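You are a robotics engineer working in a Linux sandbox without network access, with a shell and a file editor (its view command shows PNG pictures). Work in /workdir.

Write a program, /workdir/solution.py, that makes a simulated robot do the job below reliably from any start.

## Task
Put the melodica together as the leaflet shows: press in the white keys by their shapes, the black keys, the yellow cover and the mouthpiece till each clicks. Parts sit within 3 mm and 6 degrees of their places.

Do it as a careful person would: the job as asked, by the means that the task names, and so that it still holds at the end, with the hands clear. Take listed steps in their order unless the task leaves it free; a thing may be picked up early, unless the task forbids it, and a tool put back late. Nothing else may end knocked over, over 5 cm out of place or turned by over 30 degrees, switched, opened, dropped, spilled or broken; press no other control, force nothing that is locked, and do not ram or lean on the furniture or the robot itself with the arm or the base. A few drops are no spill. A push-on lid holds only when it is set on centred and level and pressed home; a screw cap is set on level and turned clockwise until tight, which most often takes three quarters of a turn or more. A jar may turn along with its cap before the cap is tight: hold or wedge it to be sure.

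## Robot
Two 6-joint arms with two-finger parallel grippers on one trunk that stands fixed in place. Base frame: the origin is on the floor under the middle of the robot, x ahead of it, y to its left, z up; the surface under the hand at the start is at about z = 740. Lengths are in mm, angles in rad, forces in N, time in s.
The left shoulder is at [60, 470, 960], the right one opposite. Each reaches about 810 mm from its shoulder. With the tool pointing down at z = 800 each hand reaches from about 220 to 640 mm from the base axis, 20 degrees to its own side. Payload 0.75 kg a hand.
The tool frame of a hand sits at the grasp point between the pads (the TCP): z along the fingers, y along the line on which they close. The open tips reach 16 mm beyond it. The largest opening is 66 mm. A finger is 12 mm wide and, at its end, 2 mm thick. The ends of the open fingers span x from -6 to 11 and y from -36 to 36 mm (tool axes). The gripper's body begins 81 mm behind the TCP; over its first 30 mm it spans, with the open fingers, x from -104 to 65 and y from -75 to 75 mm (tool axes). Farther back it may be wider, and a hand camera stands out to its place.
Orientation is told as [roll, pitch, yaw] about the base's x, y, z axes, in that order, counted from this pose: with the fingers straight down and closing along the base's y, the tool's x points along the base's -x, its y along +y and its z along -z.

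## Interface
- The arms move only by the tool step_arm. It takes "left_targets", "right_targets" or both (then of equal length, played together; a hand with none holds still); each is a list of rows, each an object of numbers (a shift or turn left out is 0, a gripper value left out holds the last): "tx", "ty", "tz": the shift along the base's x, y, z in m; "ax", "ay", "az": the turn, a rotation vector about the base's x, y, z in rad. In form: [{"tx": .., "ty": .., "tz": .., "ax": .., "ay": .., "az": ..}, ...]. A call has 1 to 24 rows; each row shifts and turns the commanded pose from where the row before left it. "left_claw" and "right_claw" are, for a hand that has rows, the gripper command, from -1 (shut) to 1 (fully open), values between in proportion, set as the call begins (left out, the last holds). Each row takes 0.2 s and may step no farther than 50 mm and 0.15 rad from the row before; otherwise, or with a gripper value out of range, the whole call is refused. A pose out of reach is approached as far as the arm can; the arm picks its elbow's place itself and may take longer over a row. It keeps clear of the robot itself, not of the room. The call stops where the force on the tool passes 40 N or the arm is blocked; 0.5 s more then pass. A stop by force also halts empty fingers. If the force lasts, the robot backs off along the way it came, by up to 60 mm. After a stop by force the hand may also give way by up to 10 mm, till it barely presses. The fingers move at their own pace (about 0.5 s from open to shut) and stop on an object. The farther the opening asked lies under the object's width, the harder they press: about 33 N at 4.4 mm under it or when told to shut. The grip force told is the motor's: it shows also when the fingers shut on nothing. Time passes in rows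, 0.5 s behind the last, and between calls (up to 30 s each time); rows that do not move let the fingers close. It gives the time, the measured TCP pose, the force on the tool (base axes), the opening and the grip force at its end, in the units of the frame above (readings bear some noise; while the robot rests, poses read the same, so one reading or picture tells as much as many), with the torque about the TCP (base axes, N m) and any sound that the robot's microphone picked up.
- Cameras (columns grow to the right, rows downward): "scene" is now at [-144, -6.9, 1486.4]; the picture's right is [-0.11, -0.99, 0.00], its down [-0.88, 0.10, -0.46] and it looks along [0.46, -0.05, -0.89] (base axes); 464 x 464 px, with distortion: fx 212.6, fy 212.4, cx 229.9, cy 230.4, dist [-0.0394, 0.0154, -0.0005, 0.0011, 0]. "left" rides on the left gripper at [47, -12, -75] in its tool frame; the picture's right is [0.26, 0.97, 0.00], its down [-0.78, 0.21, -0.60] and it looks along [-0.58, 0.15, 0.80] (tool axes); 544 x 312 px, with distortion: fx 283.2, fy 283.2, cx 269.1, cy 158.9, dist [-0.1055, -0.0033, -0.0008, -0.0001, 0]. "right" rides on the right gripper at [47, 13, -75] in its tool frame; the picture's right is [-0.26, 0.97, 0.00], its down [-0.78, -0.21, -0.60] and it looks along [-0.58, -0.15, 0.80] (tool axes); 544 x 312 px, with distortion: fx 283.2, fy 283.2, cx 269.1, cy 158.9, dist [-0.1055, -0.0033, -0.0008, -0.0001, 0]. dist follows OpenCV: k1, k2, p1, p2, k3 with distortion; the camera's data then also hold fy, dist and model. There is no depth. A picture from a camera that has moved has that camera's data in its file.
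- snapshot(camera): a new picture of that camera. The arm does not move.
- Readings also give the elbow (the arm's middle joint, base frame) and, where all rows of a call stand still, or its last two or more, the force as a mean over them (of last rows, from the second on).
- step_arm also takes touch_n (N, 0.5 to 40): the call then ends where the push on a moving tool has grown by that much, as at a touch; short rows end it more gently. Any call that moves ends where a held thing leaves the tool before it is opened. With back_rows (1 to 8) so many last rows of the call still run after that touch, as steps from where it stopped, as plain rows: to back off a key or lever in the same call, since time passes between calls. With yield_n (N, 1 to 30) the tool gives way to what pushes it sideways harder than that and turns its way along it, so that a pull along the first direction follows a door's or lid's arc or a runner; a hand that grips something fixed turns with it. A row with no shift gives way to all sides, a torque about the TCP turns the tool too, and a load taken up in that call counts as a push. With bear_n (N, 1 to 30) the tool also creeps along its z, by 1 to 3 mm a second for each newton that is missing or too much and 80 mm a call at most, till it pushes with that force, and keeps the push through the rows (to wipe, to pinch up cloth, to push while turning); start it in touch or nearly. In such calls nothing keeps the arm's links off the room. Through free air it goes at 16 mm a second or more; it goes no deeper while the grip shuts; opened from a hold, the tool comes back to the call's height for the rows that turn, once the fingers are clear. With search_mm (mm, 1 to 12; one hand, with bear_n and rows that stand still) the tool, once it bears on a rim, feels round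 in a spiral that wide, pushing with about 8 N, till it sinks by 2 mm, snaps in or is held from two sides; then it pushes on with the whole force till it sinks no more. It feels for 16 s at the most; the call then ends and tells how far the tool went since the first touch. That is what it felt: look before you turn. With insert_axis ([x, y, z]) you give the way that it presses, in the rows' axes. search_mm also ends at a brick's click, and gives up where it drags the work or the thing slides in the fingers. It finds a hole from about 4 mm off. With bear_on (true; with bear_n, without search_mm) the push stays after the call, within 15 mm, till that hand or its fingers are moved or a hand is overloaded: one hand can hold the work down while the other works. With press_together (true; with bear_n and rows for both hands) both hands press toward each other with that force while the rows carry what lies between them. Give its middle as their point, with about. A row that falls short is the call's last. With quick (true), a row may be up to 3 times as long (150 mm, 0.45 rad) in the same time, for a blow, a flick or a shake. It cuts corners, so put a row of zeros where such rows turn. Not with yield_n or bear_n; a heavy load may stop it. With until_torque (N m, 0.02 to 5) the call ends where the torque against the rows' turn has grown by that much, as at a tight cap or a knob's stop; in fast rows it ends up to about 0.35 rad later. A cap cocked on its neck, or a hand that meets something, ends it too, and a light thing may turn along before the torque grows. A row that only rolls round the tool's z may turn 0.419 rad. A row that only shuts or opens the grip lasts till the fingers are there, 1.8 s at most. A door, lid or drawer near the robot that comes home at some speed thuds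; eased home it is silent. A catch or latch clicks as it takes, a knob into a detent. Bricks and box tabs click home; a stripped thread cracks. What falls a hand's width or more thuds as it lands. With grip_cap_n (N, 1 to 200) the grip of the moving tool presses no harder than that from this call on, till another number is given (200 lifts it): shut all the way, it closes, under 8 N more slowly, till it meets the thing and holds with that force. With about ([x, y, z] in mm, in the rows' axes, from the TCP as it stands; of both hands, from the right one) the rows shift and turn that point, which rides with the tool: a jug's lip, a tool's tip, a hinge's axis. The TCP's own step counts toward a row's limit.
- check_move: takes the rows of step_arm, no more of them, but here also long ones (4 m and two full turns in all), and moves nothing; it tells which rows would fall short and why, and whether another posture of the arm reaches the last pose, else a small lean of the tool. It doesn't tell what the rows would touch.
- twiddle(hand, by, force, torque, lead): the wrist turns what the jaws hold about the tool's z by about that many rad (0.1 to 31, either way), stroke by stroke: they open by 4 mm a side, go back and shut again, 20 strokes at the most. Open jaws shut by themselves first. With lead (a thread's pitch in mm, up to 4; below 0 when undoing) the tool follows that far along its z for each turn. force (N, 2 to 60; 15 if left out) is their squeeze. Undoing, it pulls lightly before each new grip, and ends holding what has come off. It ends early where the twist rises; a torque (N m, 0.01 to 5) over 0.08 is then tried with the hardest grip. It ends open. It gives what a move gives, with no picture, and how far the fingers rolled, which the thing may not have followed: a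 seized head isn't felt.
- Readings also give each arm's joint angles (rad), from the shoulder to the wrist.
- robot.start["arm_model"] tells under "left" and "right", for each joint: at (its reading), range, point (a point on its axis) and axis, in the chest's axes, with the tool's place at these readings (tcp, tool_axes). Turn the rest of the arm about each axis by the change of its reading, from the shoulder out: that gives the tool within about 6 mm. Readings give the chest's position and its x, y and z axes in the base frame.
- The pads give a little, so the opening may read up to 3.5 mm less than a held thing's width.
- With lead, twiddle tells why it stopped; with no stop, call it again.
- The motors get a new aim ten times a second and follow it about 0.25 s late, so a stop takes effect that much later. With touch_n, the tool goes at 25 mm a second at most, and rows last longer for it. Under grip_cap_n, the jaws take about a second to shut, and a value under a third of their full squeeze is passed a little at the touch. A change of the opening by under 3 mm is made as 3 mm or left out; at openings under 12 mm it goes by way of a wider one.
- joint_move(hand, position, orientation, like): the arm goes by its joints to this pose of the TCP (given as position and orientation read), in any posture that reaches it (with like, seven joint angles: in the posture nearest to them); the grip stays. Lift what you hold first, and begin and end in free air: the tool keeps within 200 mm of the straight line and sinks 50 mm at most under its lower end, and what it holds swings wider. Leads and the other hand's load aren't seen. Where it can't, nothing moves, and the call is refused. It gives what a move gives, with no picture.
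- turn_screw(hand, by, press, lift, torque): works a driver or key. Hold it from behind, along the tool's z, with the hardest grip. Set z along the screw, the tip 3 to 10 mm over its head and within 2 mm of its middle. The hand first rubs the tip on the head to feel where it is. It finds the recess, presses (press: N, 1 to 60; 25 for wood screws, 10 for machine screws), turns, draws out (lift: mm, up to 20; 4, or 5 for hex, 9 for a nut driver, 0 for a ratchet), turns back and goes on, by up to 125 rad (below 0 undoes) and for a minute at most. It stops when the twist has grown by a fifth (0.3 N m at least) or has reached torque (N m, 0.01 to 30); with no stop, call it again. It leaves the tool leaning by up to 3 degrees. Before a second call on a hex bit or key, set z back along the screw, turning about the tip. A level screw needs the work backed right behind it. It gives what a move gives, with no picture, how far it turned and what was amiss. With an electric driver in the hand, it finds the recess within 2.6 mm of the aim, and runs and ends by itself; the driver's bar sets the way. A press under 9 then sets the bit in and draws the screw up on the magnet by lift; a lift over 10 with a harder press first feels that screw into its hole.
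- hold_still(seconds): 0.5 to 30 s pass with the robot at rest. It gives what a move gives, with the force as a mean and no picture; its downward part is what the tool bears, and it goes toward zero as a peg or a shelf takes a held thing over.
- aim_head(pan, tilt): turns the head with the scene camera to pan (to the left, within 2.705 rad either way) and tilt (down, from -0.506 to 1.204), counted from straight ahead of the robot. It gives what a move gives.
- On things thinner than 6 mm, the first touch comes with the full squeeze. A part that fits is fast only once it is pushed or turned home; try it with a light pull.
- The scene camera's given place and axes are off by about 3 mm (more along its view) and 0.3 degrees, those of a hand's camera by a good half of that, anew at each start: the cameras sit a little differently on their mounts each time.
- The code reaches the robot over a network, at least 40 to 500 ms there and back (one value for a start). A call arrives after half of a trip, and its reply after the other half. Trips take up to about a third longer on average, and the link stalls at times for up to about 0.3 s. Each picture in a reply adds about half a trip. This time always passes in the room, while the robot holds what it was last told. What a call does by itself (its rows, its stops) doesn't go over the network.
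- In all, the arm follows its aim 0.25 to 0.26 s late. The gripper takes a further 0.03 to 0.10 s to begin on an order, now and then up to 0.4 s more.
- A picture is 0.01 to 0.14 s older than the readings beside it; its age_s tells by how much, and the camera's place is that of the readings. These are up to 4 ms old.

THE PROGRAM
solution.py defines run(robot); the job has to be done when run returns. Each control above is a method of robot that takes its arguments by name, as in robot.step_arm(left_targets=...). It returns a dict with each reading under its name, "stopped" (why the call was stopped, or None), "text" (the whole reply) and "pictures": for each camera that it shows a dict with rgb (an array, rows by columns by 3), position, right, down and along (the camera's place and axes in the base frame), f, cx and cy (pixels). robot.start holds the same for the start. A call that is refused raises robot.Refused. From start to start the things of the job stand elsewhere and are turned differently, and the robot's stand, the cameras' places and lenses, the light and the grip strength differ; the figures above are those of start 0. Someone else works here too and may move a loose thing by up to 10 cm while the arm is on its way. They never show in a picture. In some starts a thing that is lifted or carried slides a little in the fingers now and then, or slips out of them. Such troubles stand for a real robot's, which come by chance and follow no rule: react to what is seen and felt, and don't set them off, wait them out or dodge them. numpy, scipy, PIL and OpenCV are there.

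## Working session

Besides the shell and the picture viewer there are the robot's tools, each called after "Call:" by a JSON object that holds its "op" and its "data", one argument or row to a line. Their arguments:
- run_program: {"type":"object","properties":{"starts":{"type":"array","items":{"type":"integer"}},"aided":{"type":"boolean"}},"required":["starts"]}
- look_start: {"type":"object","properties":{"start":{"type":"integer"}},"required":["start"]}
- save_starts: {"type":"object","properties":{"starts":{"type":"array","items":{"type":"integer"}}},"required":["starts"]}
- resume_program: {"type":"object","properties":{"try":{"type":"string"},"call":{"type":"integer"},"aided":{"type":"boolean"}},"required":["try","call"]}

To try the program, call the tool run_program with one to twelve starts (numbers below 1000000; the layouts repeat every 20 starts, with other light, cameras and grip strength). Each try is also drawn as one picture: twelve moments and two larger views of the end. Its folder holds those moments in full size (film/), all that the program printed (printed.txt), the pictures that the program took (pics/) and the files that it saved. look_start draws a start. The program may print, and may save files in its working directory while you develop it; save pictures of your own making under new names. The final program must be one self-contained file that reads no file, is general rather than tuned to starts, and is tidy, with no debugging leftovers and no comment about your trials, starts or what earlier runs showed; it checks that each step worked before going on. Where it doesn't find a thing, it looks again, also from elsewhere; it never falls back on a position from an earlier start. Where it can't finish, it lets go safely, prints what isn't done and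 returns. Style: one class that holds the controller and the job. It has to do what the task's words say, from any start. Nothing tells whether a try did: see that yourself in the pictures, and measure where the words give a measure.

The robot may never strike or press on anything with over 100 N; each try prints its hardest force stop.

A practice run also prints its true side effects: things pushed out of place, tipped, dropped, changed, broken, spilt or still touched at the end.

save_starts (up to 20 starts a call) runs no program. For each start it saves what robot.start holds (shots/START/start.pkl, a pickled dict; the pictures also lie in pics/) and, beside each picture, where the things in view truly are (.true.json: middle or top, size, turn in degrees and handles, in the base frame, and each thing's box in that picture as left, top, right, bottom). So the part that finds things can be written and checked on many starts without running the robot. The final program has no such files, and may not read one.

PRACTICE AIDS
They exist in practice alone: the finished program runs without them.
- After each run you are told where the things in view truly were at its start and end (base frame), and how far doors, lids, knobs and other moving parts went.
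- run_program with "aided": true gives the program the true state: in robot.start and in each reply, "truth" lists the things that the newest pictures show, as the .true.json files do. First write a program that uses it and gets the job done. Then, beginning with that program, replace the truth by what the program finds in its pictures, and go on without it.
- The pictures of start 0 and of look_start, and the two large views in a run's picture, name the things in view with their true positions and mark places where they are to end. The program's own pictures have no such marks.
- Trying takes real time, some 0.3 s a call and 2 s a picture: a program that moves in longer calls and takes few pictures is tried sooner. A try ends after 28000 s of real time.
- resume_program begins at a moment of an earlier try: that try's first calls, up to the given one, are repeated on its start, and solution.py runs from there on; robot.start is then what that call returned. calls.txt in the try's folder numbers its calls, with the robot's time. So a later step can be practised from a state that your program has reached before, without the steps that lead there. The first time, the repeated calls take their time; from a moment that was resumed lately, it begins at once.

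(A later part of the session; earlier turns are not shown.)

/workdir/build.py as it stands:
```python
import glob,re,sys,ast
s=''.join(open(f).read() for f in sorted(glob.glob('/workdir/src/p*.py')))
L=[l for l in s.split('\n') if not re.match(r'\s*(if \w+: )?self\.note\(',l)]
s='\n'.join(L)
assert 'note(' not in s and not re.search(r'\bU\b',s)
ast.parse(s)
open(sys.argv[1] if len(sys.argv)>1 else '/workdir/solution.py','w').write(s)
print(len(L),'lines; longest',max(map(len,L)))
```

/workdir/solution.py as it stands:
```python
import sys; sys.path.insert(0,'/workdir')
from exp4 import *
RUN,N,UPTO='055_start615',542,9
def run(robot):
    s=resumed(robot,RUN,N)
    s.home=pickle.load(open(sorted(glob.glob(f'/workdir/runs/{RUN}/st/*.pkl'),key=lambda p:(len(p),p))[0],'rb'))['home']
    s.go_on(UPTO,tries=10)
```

```bash
cd /workdir && W=220 bash tr.sh 056_start615 542 700 | head -40; grep -c "heard: snap" runs/056_start615/texts.txt; cat src/p9_fitting.py
```

```text
#542 MARK 7 cpu 0.96
#554 rack 1 0.81 1551 [-0.9 -0.7 -0.2]
#554 about [328.2 -312.7 754.7] (M [473.9 -356.8 763.1] 0.94) (R [474.9 -266.8 763] 0.91) (L [398.9 -283.2 750.9] 0.85)
#554 PICK L right [398.9 -283.2 750.9] [0 0 -1] 12.37 ([0 -18.1 6] [0 0.3 1]) ([0 -49 7.3] [0 0 -1])
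#557 take right 0.91 103 9.96 [0.5 0 -0.2 0.1 -0.6 -0.2]
#557 rack 1 0.70 160 [0.4 -0.1 0]
#560 take right 0.90 219 20.73 [0.7 0.1 -0.3 0.2 -0.7 -0.1]
#566 grip [-1.5 0.2 -0.1 0.1 -0.2 -0.2] 20.20 20.30
#568 CHAIN right 11.50 ([0 -18.9 5.9] [0 0.2 1]) ([0 -49 7.3] [0 0 -1])
#574 take left 0.00 0 1.16 [0 0 0 0 0 0]
#577 take left 0.00 4 1.22 [0 0 0 0 0 0]
#580 grip [-0.1 -0.1 0.1 0.2 0.2 -0.2] 20.20 20.30
#583 CHAIN left 3.53 ([0 -49.1 7.3] [0 0 -1])
#588 shape L (0.74 0.68 0.46)
#588 off [42.2 44.1] 1.10 [0.2 1 43.1 1.5 0.4 0]
#591 shape L (0.80 0.66 0.41)
#591 off [18.6 19.1] 0.57 [0.5 0.3 18.9 0.4 0.5 -0.1]
#591 line 19.13 0.57 13.63
#592 line 13.36 0.87 7.86
#595 off [7.6 7.6] 0.22 [0 -0.2 7.6 0 0.4 0]
#596 push 12 0 [-0.7 -1.9 -4.2]
#600 inspect 0.78 226 6.24 0.21 [0.1 -0.2 5.2 1.6 0.3 -0.1]
#605 push 12 1 [-2 0 -2.7]
#610 inspect 0.94 196 -0.61 0.22 [0 -0.2 -0.6 0 -0.4 -0.1]
#610 MARK 8 cpu 11.47
#610 PICK M right [474.2 -357.3 762.8] [0 0 1] 2.66 ([0 4.8 6] [0 0.3 -1])
#613 take right 0.77 109 9.08 [0.4 0 -0.1 -0.7 0 0.1]
#613 rack 1 0.77 121 [-0.1 0.2 -0.1]
#616 take right 0.77 224 17.23 [0.4 -0.3 -0.2 -1.3 -0.1 0.3]
#619 grip [0.4 -0.3 0.5 0 0.4 0.2] 9.10 9.40
#621 CHAIN right 1.88 ([0.1 5.4 5.4] [0 0.3 -1])
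#627 shape M (0.70 0.88 0.78)
#627 off [42.2 42.5] 1.14 [-0.9 -0.4 42.3 0.2 0.3 0.2]
#630 shape M (0.72 0.87 0.75)
#630 off [17.8 17.7] 1.26 [-0.5 1.1 17.7 -0.1 0.4 -0.1]
#630 line 17.81 1.26 14.50
#631 line 16.23 0.87 10.73
#634 off [11.4 11.2] 0.59 [-0.5 0.2 11.3 -0.1 0.3 -0.1]
#634 line 11.39 0.59 7.50
#637 off [8.6 8.4] 0.28 [-0.2 0 8.5 -0.2 -0.1 -0.2]
2

    # ------------------------------------------------------------ watching the body

    def work(self):
        """The body with the parts that are in it, as one shape."""
        return assembled(len(self.seated))

    def body_prior(self, shift, turn):
        return dict(prior=stiffness((shift, shift, 0.2), (0.06, 0.06, turn)),
                    mean=flat_pose(*self.body[:2, 3], self.table, yaw_of(self.body)))

    def lookalikes(self):
        """The solids against which the next part does not show: the black keys that are in, if it is one."""
        return [placed(SHAPES["black"].solids[1], self.body @ part.pose) for part in self.seated
                if part.kind == "black" and len(self.seated) < len(KEY_SEATS)]

    def watch(self, hands):
        """Pictures from the hands. The first that shows the body tells where it is; the others are set right by it."""
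        views, holder = [self.look(hand) for hand in hands], self.holder()
        screens = self.load_solids(holder, self.tool(holder)) if holder else []
        fit = max((fit_edges(views, self.work(), self.body, reaches=reaches, screens=screens, **self.body_prior(4, 2))
                   for reaches in ((14, 9, 5, 3), (4, 3))), key=lambda fit: fit.share)
        for xs, ys in (([0], (-14, -7, 7, 14)), (PITCH * np.array([-1, -0.5, 0.5, 1]), [0]), ([0], (-7, 7))):
            if fit.share < 0.72:
                others = [fit_edges(views, self.work(), start, reaches=(9, 5, 3), screens=screens, **self.body_prior(10, 2))
                          for start in fit.pose @ flat_poses(xs, ys, 0, [0])]
                fit = max([fit] + [other for other in others if other.share > fit.share + 0.05], key=lambda one: one.share)
        self.note("body", fit.share, twist(inverse(self.body) @ fit.pose) * U)
        self.body = fit.pose
        fits = [(view, fit_edges([view], self.work(), self.body, reaches=(4, 3, 2), screens=screens,
                                 **self.body_prior(0.4, 0.1))) for view in views]
        self.note("bodies", [(f.share, f.count) for _, f in fits], twist(inverse(fits[0][1].pose) @ fits[-1][1].pose) * U)
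        for view, fit in fits:
            view.clear *= bool(fit.share > 0.3 or fit.count < 200)
        fits = [(view, fit) for view, fit in fits if fit.share > 0.4 and fit.count > 30]
        if not fits:
            self.body_astray = True
            raise Setback("the body is not where it was")
        self.body = fits[0][1].pose
        for view, fit in fits:
            view.pose = self.body @ inverse(fit.pose) @ view.pose
        return [without(view, self.lookalikes()) for view in views]

    def post_watch(self, hand, kind, p, postures, elsewhere=False):
        """Take a hand to where its camera adds most to the other's view of a part, and is out of its way."""
        other, arm, probe = OTHER[hand], self.arms[hand], self.blank_view(hand)
        if self.opening(hand) < 50:
            self.grip(hand, FULL_OPENING, 1)
        solids = sum((self.arm_obstacles(other, q) for q in postures), [])
        centre = carry(p, CENTRES[kind])
        for count, farthest in ((300, 240), (1500, 340)):
            tools = self.viewpoints(hand, ring(centre, 2, 25), (120, farthest), 1.15, count, solids)[:100]
            if elsewhere:
                tools = tools[norm(((tools - self.tool(hand)) @ arm.mount)[:, :3, 3], axis=1) > 60]
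            if len(tools) > 25:
                break
        if not len(tools):
            raise Setback("the %s camera cannot get at the seat" % hand)
        first = true_tool(other, self.arms[other].errors, postures[-1])
        screens = [placed(one, first) for one in hand_solids(other, 14)] + self.ground()[1:5]
        ray = unit((inverse(p) @ first @ self.arms[other].mount)[:3, 3] - CENTRES[kind])
        merits = []
        for tool in tools:
            probe.pose = tool @ arm.mount
            slope = visible_edges(without(probe, self.lookalikes()), shaded(kind), p, screens).slope
            ends, depth = np.minimum(np.abs([slope[:, LENGTHWISE[kind]], slope @ ray]), 2).sum(1) + 1e-3
            merits.append(1 / (1 / ends + 2 / depth) / (3000 + effort_between(self.joints_for(hand, tool), arm.q)))
        self.travel(hand, tools[np.argmax(merits)])

    def find_body_again(self):
        """Look for a body that has been moved, from above and then from near by; propped up, it stays astray."""
        for hand in HANDS:
            self.park(hand)
        rough = find_body(self.overview(), self.mat)
        rough = rough @ flat_pose(0, 0, self.table - rough[2, 3], np.pi * (rough[:2, 0] @ self.body[:2, 0] < 0))
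        views = self.views_round(OTHER[self.holder() or "left"], carry(rough, BODY_Z * UP), 3)
        fit = max((fit_edges(views, self.work(), start, stiffness((10, 10, 0.2), (0.06, 0.06, 4)), (12, 8, 5, 3, 2))
                   for start in [self.body, *rough @ flat_poses((-10, 0, 10), (-12, 0, 12, 24), 0, [0])]),
                  key=lambda fit: fit.share)
        self.note("again", fit.share, twist(inverse(self.body) @ fit.pose) * U, twist(inverse(rough) @ fit.pose) * U)
        if fit.share < 0.6:
            propped = max((fit_edges(views, self.work(), start @ tilt, stiffness(10, 3), (16, 12, 8, 5, 3, 2))
                           for start in (fit.pose, rough) for tilt in PROPPED), key=lambda fit: fit.share)
            self.note("propped", propped.share, twist(inverse(fit.pose) @ propped.pose) * U)
            fit = propped if propped.share > fit.share + 0.15 else fit
        if fit.share < 0.35:
            raise Setback("the body was not made out")
        self.body, self.body_astray = fit.pose, fit.pose[2, 2] < np.cos(0.9 * DEG)

    def best_place(self, kind):
        """Where the body should stand for the next part: near its own place, in easy reach, and with room round it."""
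        steps = np.arange(-30, 31, 6)
        places = np.concatenate([[self.body], self.home @ flat_poses(steps, steps, 0, [0])])
        off = norm(places[:, :2, 3] - self.home[:2, 3], axis=1)
        solids = self.obstacles()[1 + len(self.work_solids()):]
        stretch = np.maximum(places[:, 0, 3] - 455, 0) * (kind != "mouthpiece")
        cost = np.minimum(off / 12, 7) ** 2 + stretch / 2.5 - room(places, BODY.points, solids, 14) / 3
        cost[1:] += 20 * (off[1:] > 31)
        cost[0] += 20 * (off[0] > 38) + (apart(self.body, self.home)[1] / (6 * DEG)) ** 2 - 5 + 100 * self.body_astray
        if kind == "mouthpiece":
            way = np.vstack([ring(carry(SOCKET, (-out, 0, 0)), 0, 10) for out in range(0, 73, 4)])
            cost += np.minimum(barrier(room(places, way, solids, 15) - 1.5, 5), 8) * 3
        for place in places[np.argsort(cost)]:
            gaps = room([blend(self.body, place, share) for share in np.linspace(0, 1, 15)], BODY.points, solids, 1)
            if gaps.min() > gaps[0] - 4:
                break
        return place

    def slide_body(self, place):
        """Slide the body to a place by a part that is in it near its middle, if one can be held."""
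        options = []
        for seated, hand in itertools.product(self.seated[::-1], HANDS):
            if abs(seated.pose[0, 3]) < 35 and apart(place, self.body)[0] > 0.1:
                holds = self.picks(hand, Record(kind=seated.kind, pose=self.body @ seated.pose))
                holds.pose = seated.pose @ holds.pose
                holds = charged(holds, self.stance_costs(hand, place @ holds.pose, holds.opening, self.fixtures)
                                + norm(spread_out(holds.pose, [TIP])[:, 0, :2], axis=1) / 30 - holds.width / 10)
                options += [(hand, hold) for hold in each(varied(holds, 1))]
        if options:
            hand, hold = min(options, key=lambda option: option[1].cost)
            self.park(OTHER[hand])
            self.grip(hand, hold.opening, 1)
            self.travel(hand, self.above(hand, self.body @ hold.pose @ pose(-25 * UP)))
            self.settle(hand, self.body @ hold.pose @ pose(-15 * UP))
            self.settle(hand, self.body @ hold.pose, 2)
            self.grip(hand, 0, 4)
            grasp = inverse(self.body) @ self.tool(hand)
            for _ in range(2):
                self.straight(hand, place @ grasp, 4, free=False)
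            self.note("slide", hand, twist(inverse(self.body) @ place) * U, twist(inverse(self.body) @ self.tool(hand) @ inverse(grasp)) * U, self.opening(hand), hold.width)
            self.body, self.body_astray = place, True
            self.let_go(hand, hold.opening)
            self.find_body_again()

    # ------------------------------------------------------------ setting parts in

    def push(self, ways, forces, far=20.0):
        """Push with each hand its way, harder each time, till a click is heard or a hand has gone so far.

        A single hand also gives up once it slides off sideways or meets the force limit. Against
        each other the arms are so soft that a hard push has to be short, or they count as blocked.
        """
        starts, clicks = {hand: self.tool(hand) for hand in ways}, self.clicks
        for force in forces:
            commands, quick = {}, len(ways) > 1 and force > FORCES[1]
            for hand, way in ways.items():
                gone = (self.tool(hand) - starts[hand])[:3, 3] @ way
                q, ahead = (self.joints_for(hand, shifted(starts[hand], (gone + more) * way)) for more in (0, 2))
                lead = force * way @ jacobian(hand, q)[:3] / JOINT_STIFFNESS
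                sliding = np.clip((ahead - q) / 0.001, -1, 1)
                commands[hand] = [self.command_for(hand, q + share * (lead + ahead - q), min(3 * share, 1) * sliding)
                                  for share in (SHORT_PULSE if quick else PULSE)]
            self.send(self.within_row_limits(commands, 2.9 if quick else 1), quick=quick)
            self.note("push", force, self.clicks - clicks, *[(self.tool(h) - starts[h])[:3, 3] @ self.body[:3, :3] for h in ways], self.reading["stopped"])
            moves = {hand: (self.tool(hand) - starts[hand])[:3, 3] for hand in ways}
            astray = self.reading["stopped"] or any(norm(np.cross(moves[hand], way)) > 5 for hand, way in ways.items())
            if self.clicks > clicks or max(map(norm, moves.values())) > far or astray and len(ways) == 1:
                break

    def brace(self, hand):
        """Set a hand's open fingers against the body's far end, in line with the socket."""
        tools = []
        for tilt, turn, height in itertools.product(np.arange(-10, 41, 10) * DEG, (0, np.pi), (22, 27)):
            tool = pose((0, SOCKET[1, 3], height), rotations(1, tilt) @ FINGERS_DOWN @ rotations(2, turn)) @ pose(-TIP)
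            tips = carry(tool, hand_points(hand, 40, True)[0])
            tools.append(shifted(tool, (BODY.corners[:, 0].max() - tips[tips[:, 2] < BODY_Z, 0].min(), 0, 0)))
        clear = self.body @ shifted(np.array(tools), (7, 0, 0))
        cost = (self.stance_costs(hand, clear, 40, self.obstacles()) + clear[:, 2, 3] / 5 + 8 * clear[:, 2, 2]
                - 2 * clear[:, :3, 0] @ self.body[:3, 0])
        if np.isinf(cost.min()):
            raise Setback("the body's far end is out of reach")
        self.grip(hand, 40, 1)
        self.travel(hand, self.above(hand, clear[cost.argmin()]))
        self.settle(hand, clear[cost.argmin()], 2)
        self.straight(hand, self.body @ shifted(tools[cost.argmin()], (0.5, 0, 0)), 3, free=False)

    def ways_in(self, hand, kind):
        """Which way a hand pushes a part home, and the other hand the body if it would slide."""
        way = self.body[:3, :3] @ INWARD[kind]
        return {hand: way, OTHER[hand]: -way} if kind == "mouthpiece" else {hand: way}

    def insert(self, hand, seat):
        """Line the held part up with its seat, start it there and let go."""
        held, other = self.arms[hand].held, OTHER[hand]
        kind, mouth = held.kind, MOUTH[held.kind]
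        seat = seat @ SYMMETRY[kind][self.setting_costs(hand, kind, seat, self.hold_of(hand)).argmin()]

        def goal(out):
            return self.body @ shifted(seat, -out * INWARD[kind]) @ inverse(held.pose)

        def offsets():
            return misfit(kind, inverse(self.body @ seat) @ self.tool(hand) @ held.pose)

        def post(elsewhere):
            self.post_watch(other, kind, goal(mouth + 5) @ held.pose,
                            self.joints_for(hand, np.array([hover, goal(0)])), elsewhere)

        def measure(moves):
            views = self.watch((hand, other))
            while not self.track_held(hand, views, self.ground()[1:]) and moves:
                if len(views) > 1 + moves:
                    raise Setback("the part was not made out in the fingers")
                post(True)
                views = [view for view in views if view.hand == other] + self.watch((hand, other))
            if moves and kind in TAIL:
                self.check_shape(hand, views)
            self.note("  off", offsets().outs, offsets().beside, twist(inverse(self.body @ seat) @ self.tool(hand) @ held.pose) * U)
            return offsets()

        def at_mouth(off):
            return off.out < mouth + 1.7 and off.beside < 1.3 or off.out < mouth - 0.2 and off.beside < 2.5

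        def landed(off):
            gap = room(self.tool(hand), hand_points(hand, round(held.width), True)[0], self.work_solids(), 3)[0]
            return kind in PEGS and gap < (2.2 if "push" in done else 1) and off.out < mouth + 0.5 and off.beside < 1.2

        def started(off):
            return (self.clicks > clicks or off.out < STARTED + 0.3 and off.beside < 2
                    or off.outs.min() < STARTED - 2 and off.out < mouth + 1.3 and off.beside < 1.4)

        hover, clicks = self.above(hand, goal(mouth + 8)), self.clicks
        self.travel(hand, hover)
        post(False)
        measure(2)
        if np.isinf(self.setting_costs(hand, kind, seat, self.hold_of(hand), STARTED + 1.2).min()):
            raise Setback("the part has shifted in the fingers")
        self.settle(hand, goal(mouth + 8), 3)
        measure(2)
        if kind == "mouthpiece":
            self.brace(other)
        aim, done, self.standing = np.inf, ["move"], clicks
        for _ in range(40):
            off = measure(0) if aim < mouth + 2 or done[-1] != "move" else offsets()
            if started(off) or done.count("push") == 4:
                break
            if landed(off) and "regrip" not in done:
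                done.append("regrip")
                self.grip_higher(hand)
            elif at_mouth(off) and done[-1] != "push":
                done.append("push")
                self.push(self.ways_in(hand, kind), FORCES[:min(1 + done.count("push"), 3)], max(off.out - 5, 0))
            else:
                done.append("move")
                onward = off.beside < 1.1 and aim > mouth - 3 and not at_mouth(off)
                aim = min(max(off.out - 5.5, mouth - 1.5), aim - 2.5) if onward else mouth + 5.5
                self.note("  line", off.out, off.beside, aim)
                self.straight(hand, goal(aim), 6, free=aim > mouth + 3.5)
                if self.reading["stopped"]:
                    break
        if not started(off):
            self.straight(hand, goal(mouth + 8), 6, free=False)
            raise Setback("the part did not find its seat")
        if self.clicks == clicks and np.ptp(off.outs) < 3:
            free = kind != "cover" and crowding(hand, goal(0)[None], held.width, self.obstacles(), np.zeros(1))[0] < np.inf
            if free or off.out > STARTED - 1:
                self.push(self.ways_in(hand, kind), FORCES[1:2 + free * (2 if kind == "mouthpiece" else 1)])
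        self.let_go(hand, held.width + 6)

    def inspect(self, hand, kind, seat):
        """How a part stands in or on its seat; None if it is not there. After a click it is most likely home."""
        views, loose = self.watch((hand, OTHER[hand])), np.abs(INWARD[kind]) > 0

        def best(starts, prior):
            fits = [fit_edges(views, shaded(kind), self.body @ start, prior, reaches, self.ground()[1:])
                    for start in starts for reaches in ((5, 3, 2), (2, 2))]
            for fit in fits:
                vars(fit).update(vars(misfit(kind, inverse(self.body @ seat) @ fit.pose)))
                fit.merit = fit.share + 0.15 * (abs(fit.out) < 1.8 and self.clicks > self.standing)
            return max(fits, key=lambda fit: fit.merit)

        fit = best([shifted(seat, -out * INWARD[kind]) for out in (0, 3, 6, 9)],
                   stiffness(np.where(loose, 4, 0.3), np.where(np.arange(3) == LENGTHWISE[kind], 0.3, 1)))
        if fit.merit < 0.72 and kind in PEGS:
            feet = seat @ flat_poses((-2, 2), (-6, -2, 2), 0, [0])
            astray = best([foot @ pose(turn=roll * np.eye(3)[LENGTHWISE[kind]]) @ pose(PEG_LENGTH * UP)
                           for foot in feet for roll in (-0.3, 0, 0.3)], stiffness(2, 3))
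            fit = astray if astray.share > max(fit.merit + 0.08, 0.6) else fit
        self.note("inspect", fit.share, fit.count, fit.out, fit.beside, twist(inverse(self.body @ seat) @ fit.pose) * U, pic=(views, [(SHAPES[kind], fit.pose)]))
        return fit if fit.merit > 0.58 else None

    def press(self, kind, seat, outs, forces):
        """Press a standing part home with closed fingertips, a slanting cover at its high end; tells which hand did it."""
        spot = PRESS_SPOTS[kind] + outs.max() * UP
        if kind == "cover" and np.ptp(outs) > 2:
            spot[0] = 0.7 * PEGS[kind][outs.argmax()][0]
        spot = carry(self.body @ seat, spot)
        turns = corners_of(np.arange(8) * np.pi / 4, (0, 0.2, 0.4), np.arange(12) * np.pi / 6)
        tools = shifted(leaning(*turns.T), spot + 6 * UP) @ pose(-TIP)
        costs = {hand: self.stance_costs(hand, tools, 0, self.obstacles()) + 30 * tools[:, 2, 2]
                 + effort_between(self.joints_for(hand, tools), self.arms[hand].q) / 300 for hand in HANDS}
        hand = min(HANDS, key=lambda hand: costs[hand].min())
        if np.isinf(costs[hand].min()):
            raise Setback("the seat is out of reach")
        tool, clicks = tools[costs[hand].argmin()], self.clicks
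        self.grip(hand, 0, 1)
        self.travel(hand, self.above(hand, shifted(tool, 12 * UP)))
        self.settle(hand, tool, 1.5)
        self.straight(hand, shifted(tool, -8 * UP), 4, free=False)
        if self.clicks == clicks:
            self.push({hand: -UP}, forces)
        self.straight(hand, shifted(tool, 30 * UP), free=False)
        self.grip(hand, 40)
        return hand

    def press_mouthpiece(self, seat, out):
        """Take the started mouthpiece anew, near the socket, and push it home against the other hand."""
        part = Record(kind="mouthpiece", pose=self.body @ shifted(seat, -out * INWARD["mouthpiece"]))
        hand = "left" if self.body[1, 0] < 0 else "right"
        holds = self.picks(hand, Record(kind=part.kind, pose=self.body @ shifted(seat, 2 * INWARD[part.kind])))
        if not len(holds.cost):
            raise Setback("the mouthpiece is out of reach")
        self.brace(OTHER[hand])
        lever = -spread_out(holds.pose, [TIP])[:, 0, 0]
        self.take(hand, part, some(holds, (holds.cost + lever / 5).argmin()), self.ground()[1:])
        self.push(self.ways_in(hand, part.kind), FORCES)
        self.let_go(hand, self.arms[hand].held.width + 8)
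        return hand

    def mount(self, kind, seat):
        """Put one part in, or go on with it."""
        self.attempts[len(self.seated)] += 1
        if self.holder():
            self.standing = None
            if self.attempts[len(self.seated)] % 2:
                self.put_down(self.holder())
        if self.body_astray:
            self.find_body_again()
        if self.body_astray and not self.holder():
            self.slide_body(self.best_place(kind))
        if self.standing is None and not self.holder():
            self.clear_doubts(kind)
            started = [part for part in self.parts if part.kind == kind and self.in_seat(part, seat)]
            self.forget(started)
            self.standing = self.clicks if started else None
        if self.standing is None:
            if not self.holder() and not any(map(self.on_body, self.parts)):
                self.slide_body(self.best_place(kind))
            hand = self.fetch(kind, seat)
            self.insert(hand, seat)
        else:
            hand = self.face(kind, seat)
        self.drive_home(hand, kind, seat)

    def drive_home(self, hand, kind, seat):
        """Press a started part till it is heard and seen to be home; one that has missed its holes counts as loose."""
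        for presses in range(3):
            if kind == "mouthpiece" or presses:
                self.rise(OTHER[hand])
                self.post_watch(OTHER[hand], kind, self.body @ seat, [self.arms[hand].q])
            off = self.inspect(hand, kind, seat)
            if not off or off.missed:
                self.find_body_again()
                off = self.inspect(self.face(kind, seat), kind, seat)
            if not off:
                self.standing = None
                self.doubts.append((self.body @ seat)[:3, 3])
                raise Setback("the part did not stay in its seat")
            clicked, on_rim = self.clicks > self.standing, off.out > MOUTH[kind] - 0.8
            heard, seen = clicked and off.out < 2.5 + 0.75 * presses, presses == 2 and off.out < 1.5 and off.share > 0.65
            if (heard or seen) and not off.missed:
                self.standing = None
                self.seated.append(Record(kind=kind, pose=seat))
                return
            if (off.missed or on_rim and presses) and (presses == 2 or not clicked):
                self.standing = None
                self.parts.append(Record(**vars(off), kind=kind, failures=1))
                raise Setback("the part has missed its seat")
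            if presses < 2 and kind == "mouthpiece":
                hand = self.press_mouthpiece(seat, off.out)
            elif presses < 2:
                hand = self.press(kind, seat, off.outs, FORCES[1:3 if clicked or on_rim else 4 + presses])
        raise Setback("the part did not go home")

    def in_seat(self, part, seat):
        """Whether a part that has just been found as a loose one may in fact be started in the seat."""
        offs = [misfit(part.kind, p) for p in inverse(self.body @ seat) @ part.pose @ SYMMETRY[part.kind]]
        return not part.failures and any(off.out < MOUTH[part.kind] and off.beside < 6 for off in offs)

    def face(self, kind, seat):
        """Point both cameras at a seat; tells the nearer hand."""
        centre = carry(self.body @ seat, CENTRES[kind])
        hand = "left" if centre[1] > 0 else "right"
        tools = self.viewpoints(hand, centre, (140, 220), 0.6, 40, [])
        if not len(tools):
            raise Setback("the %s camera cannot get at the seat" % hand)
        self.travel(hand, tools[0])
        self.post_watch(OTHER[hand], kind, self.body @ seat, [self.arms[hand].q])
        return hand

    # ------------------------------------------------------------ the job

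    def persist(self, tries, step, *arguments):
        """Do a step, starting anew after each setback; tells the last setback if it never worked."""
        for _ in range(tries):
            try:
                for hand in HANDS:
                    self.rise(hand)
                step(*arguments)
                return None
            except (Setback, self.robot.Refused) as setback:
                trouble = str(setback)
                self.note("SETBACK", trouble)
        return trouble

    def assemble(self):
        """The whole job, in the leaflet's order."""
        trouble = self.persist(5, self.calibrate) or self.persist(3, self.take_stock)
        for kind, seat in JOB:
            trouble = trouble or self.persist(10, self.mount, kind, seat)
        self.finish(trouble)

    def finish(self, trouble):
        """Free the hands, take them clear and tell what is not done."""
        if self.holder():
            self.persist(3, self.put_down, self.holder())
        if not trouble and apart(self.body, self.home)[0] > 40:
            self.persist(1, self.slide_body, self.best_place("mouthpiece"))
        for hand in HANDS:
            self.persist(3, self.park, hand)
        if trouble:
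            left = collections.Counter(NAMES[kind] for kind, _ in JOB[len(self.seated):])
            print("Stopped: %s. Not in place: %s." % (trouble, ", ".join("%d x %s" % (n, name) for name, n in left.items())))
        else:
            print("All parts are in place.")


def run(robot):
    Assembler(robot).assemble()
```

```bash
cd /workdir && cp -r src v/src_057 && python build.py && python -c "import solution; print('ok')" && grep -n "open(\|pickle\|import " solution.py
```

```text
2744 lines; longest 130
ok
7:import collections
8:import contextlib
9:import functools
10:import itertools
11:from types import SimpleNamespace as Record
13:import cv2
14:import numpy as np
15:from scipy.linalg import block_diag
16:from scipy.sparse.csgraph import connected_components, dijkstra
17:from scipy.spatial import ConvexHull, cKDTree
18:from scipy.spatial.transform import Rotation
```

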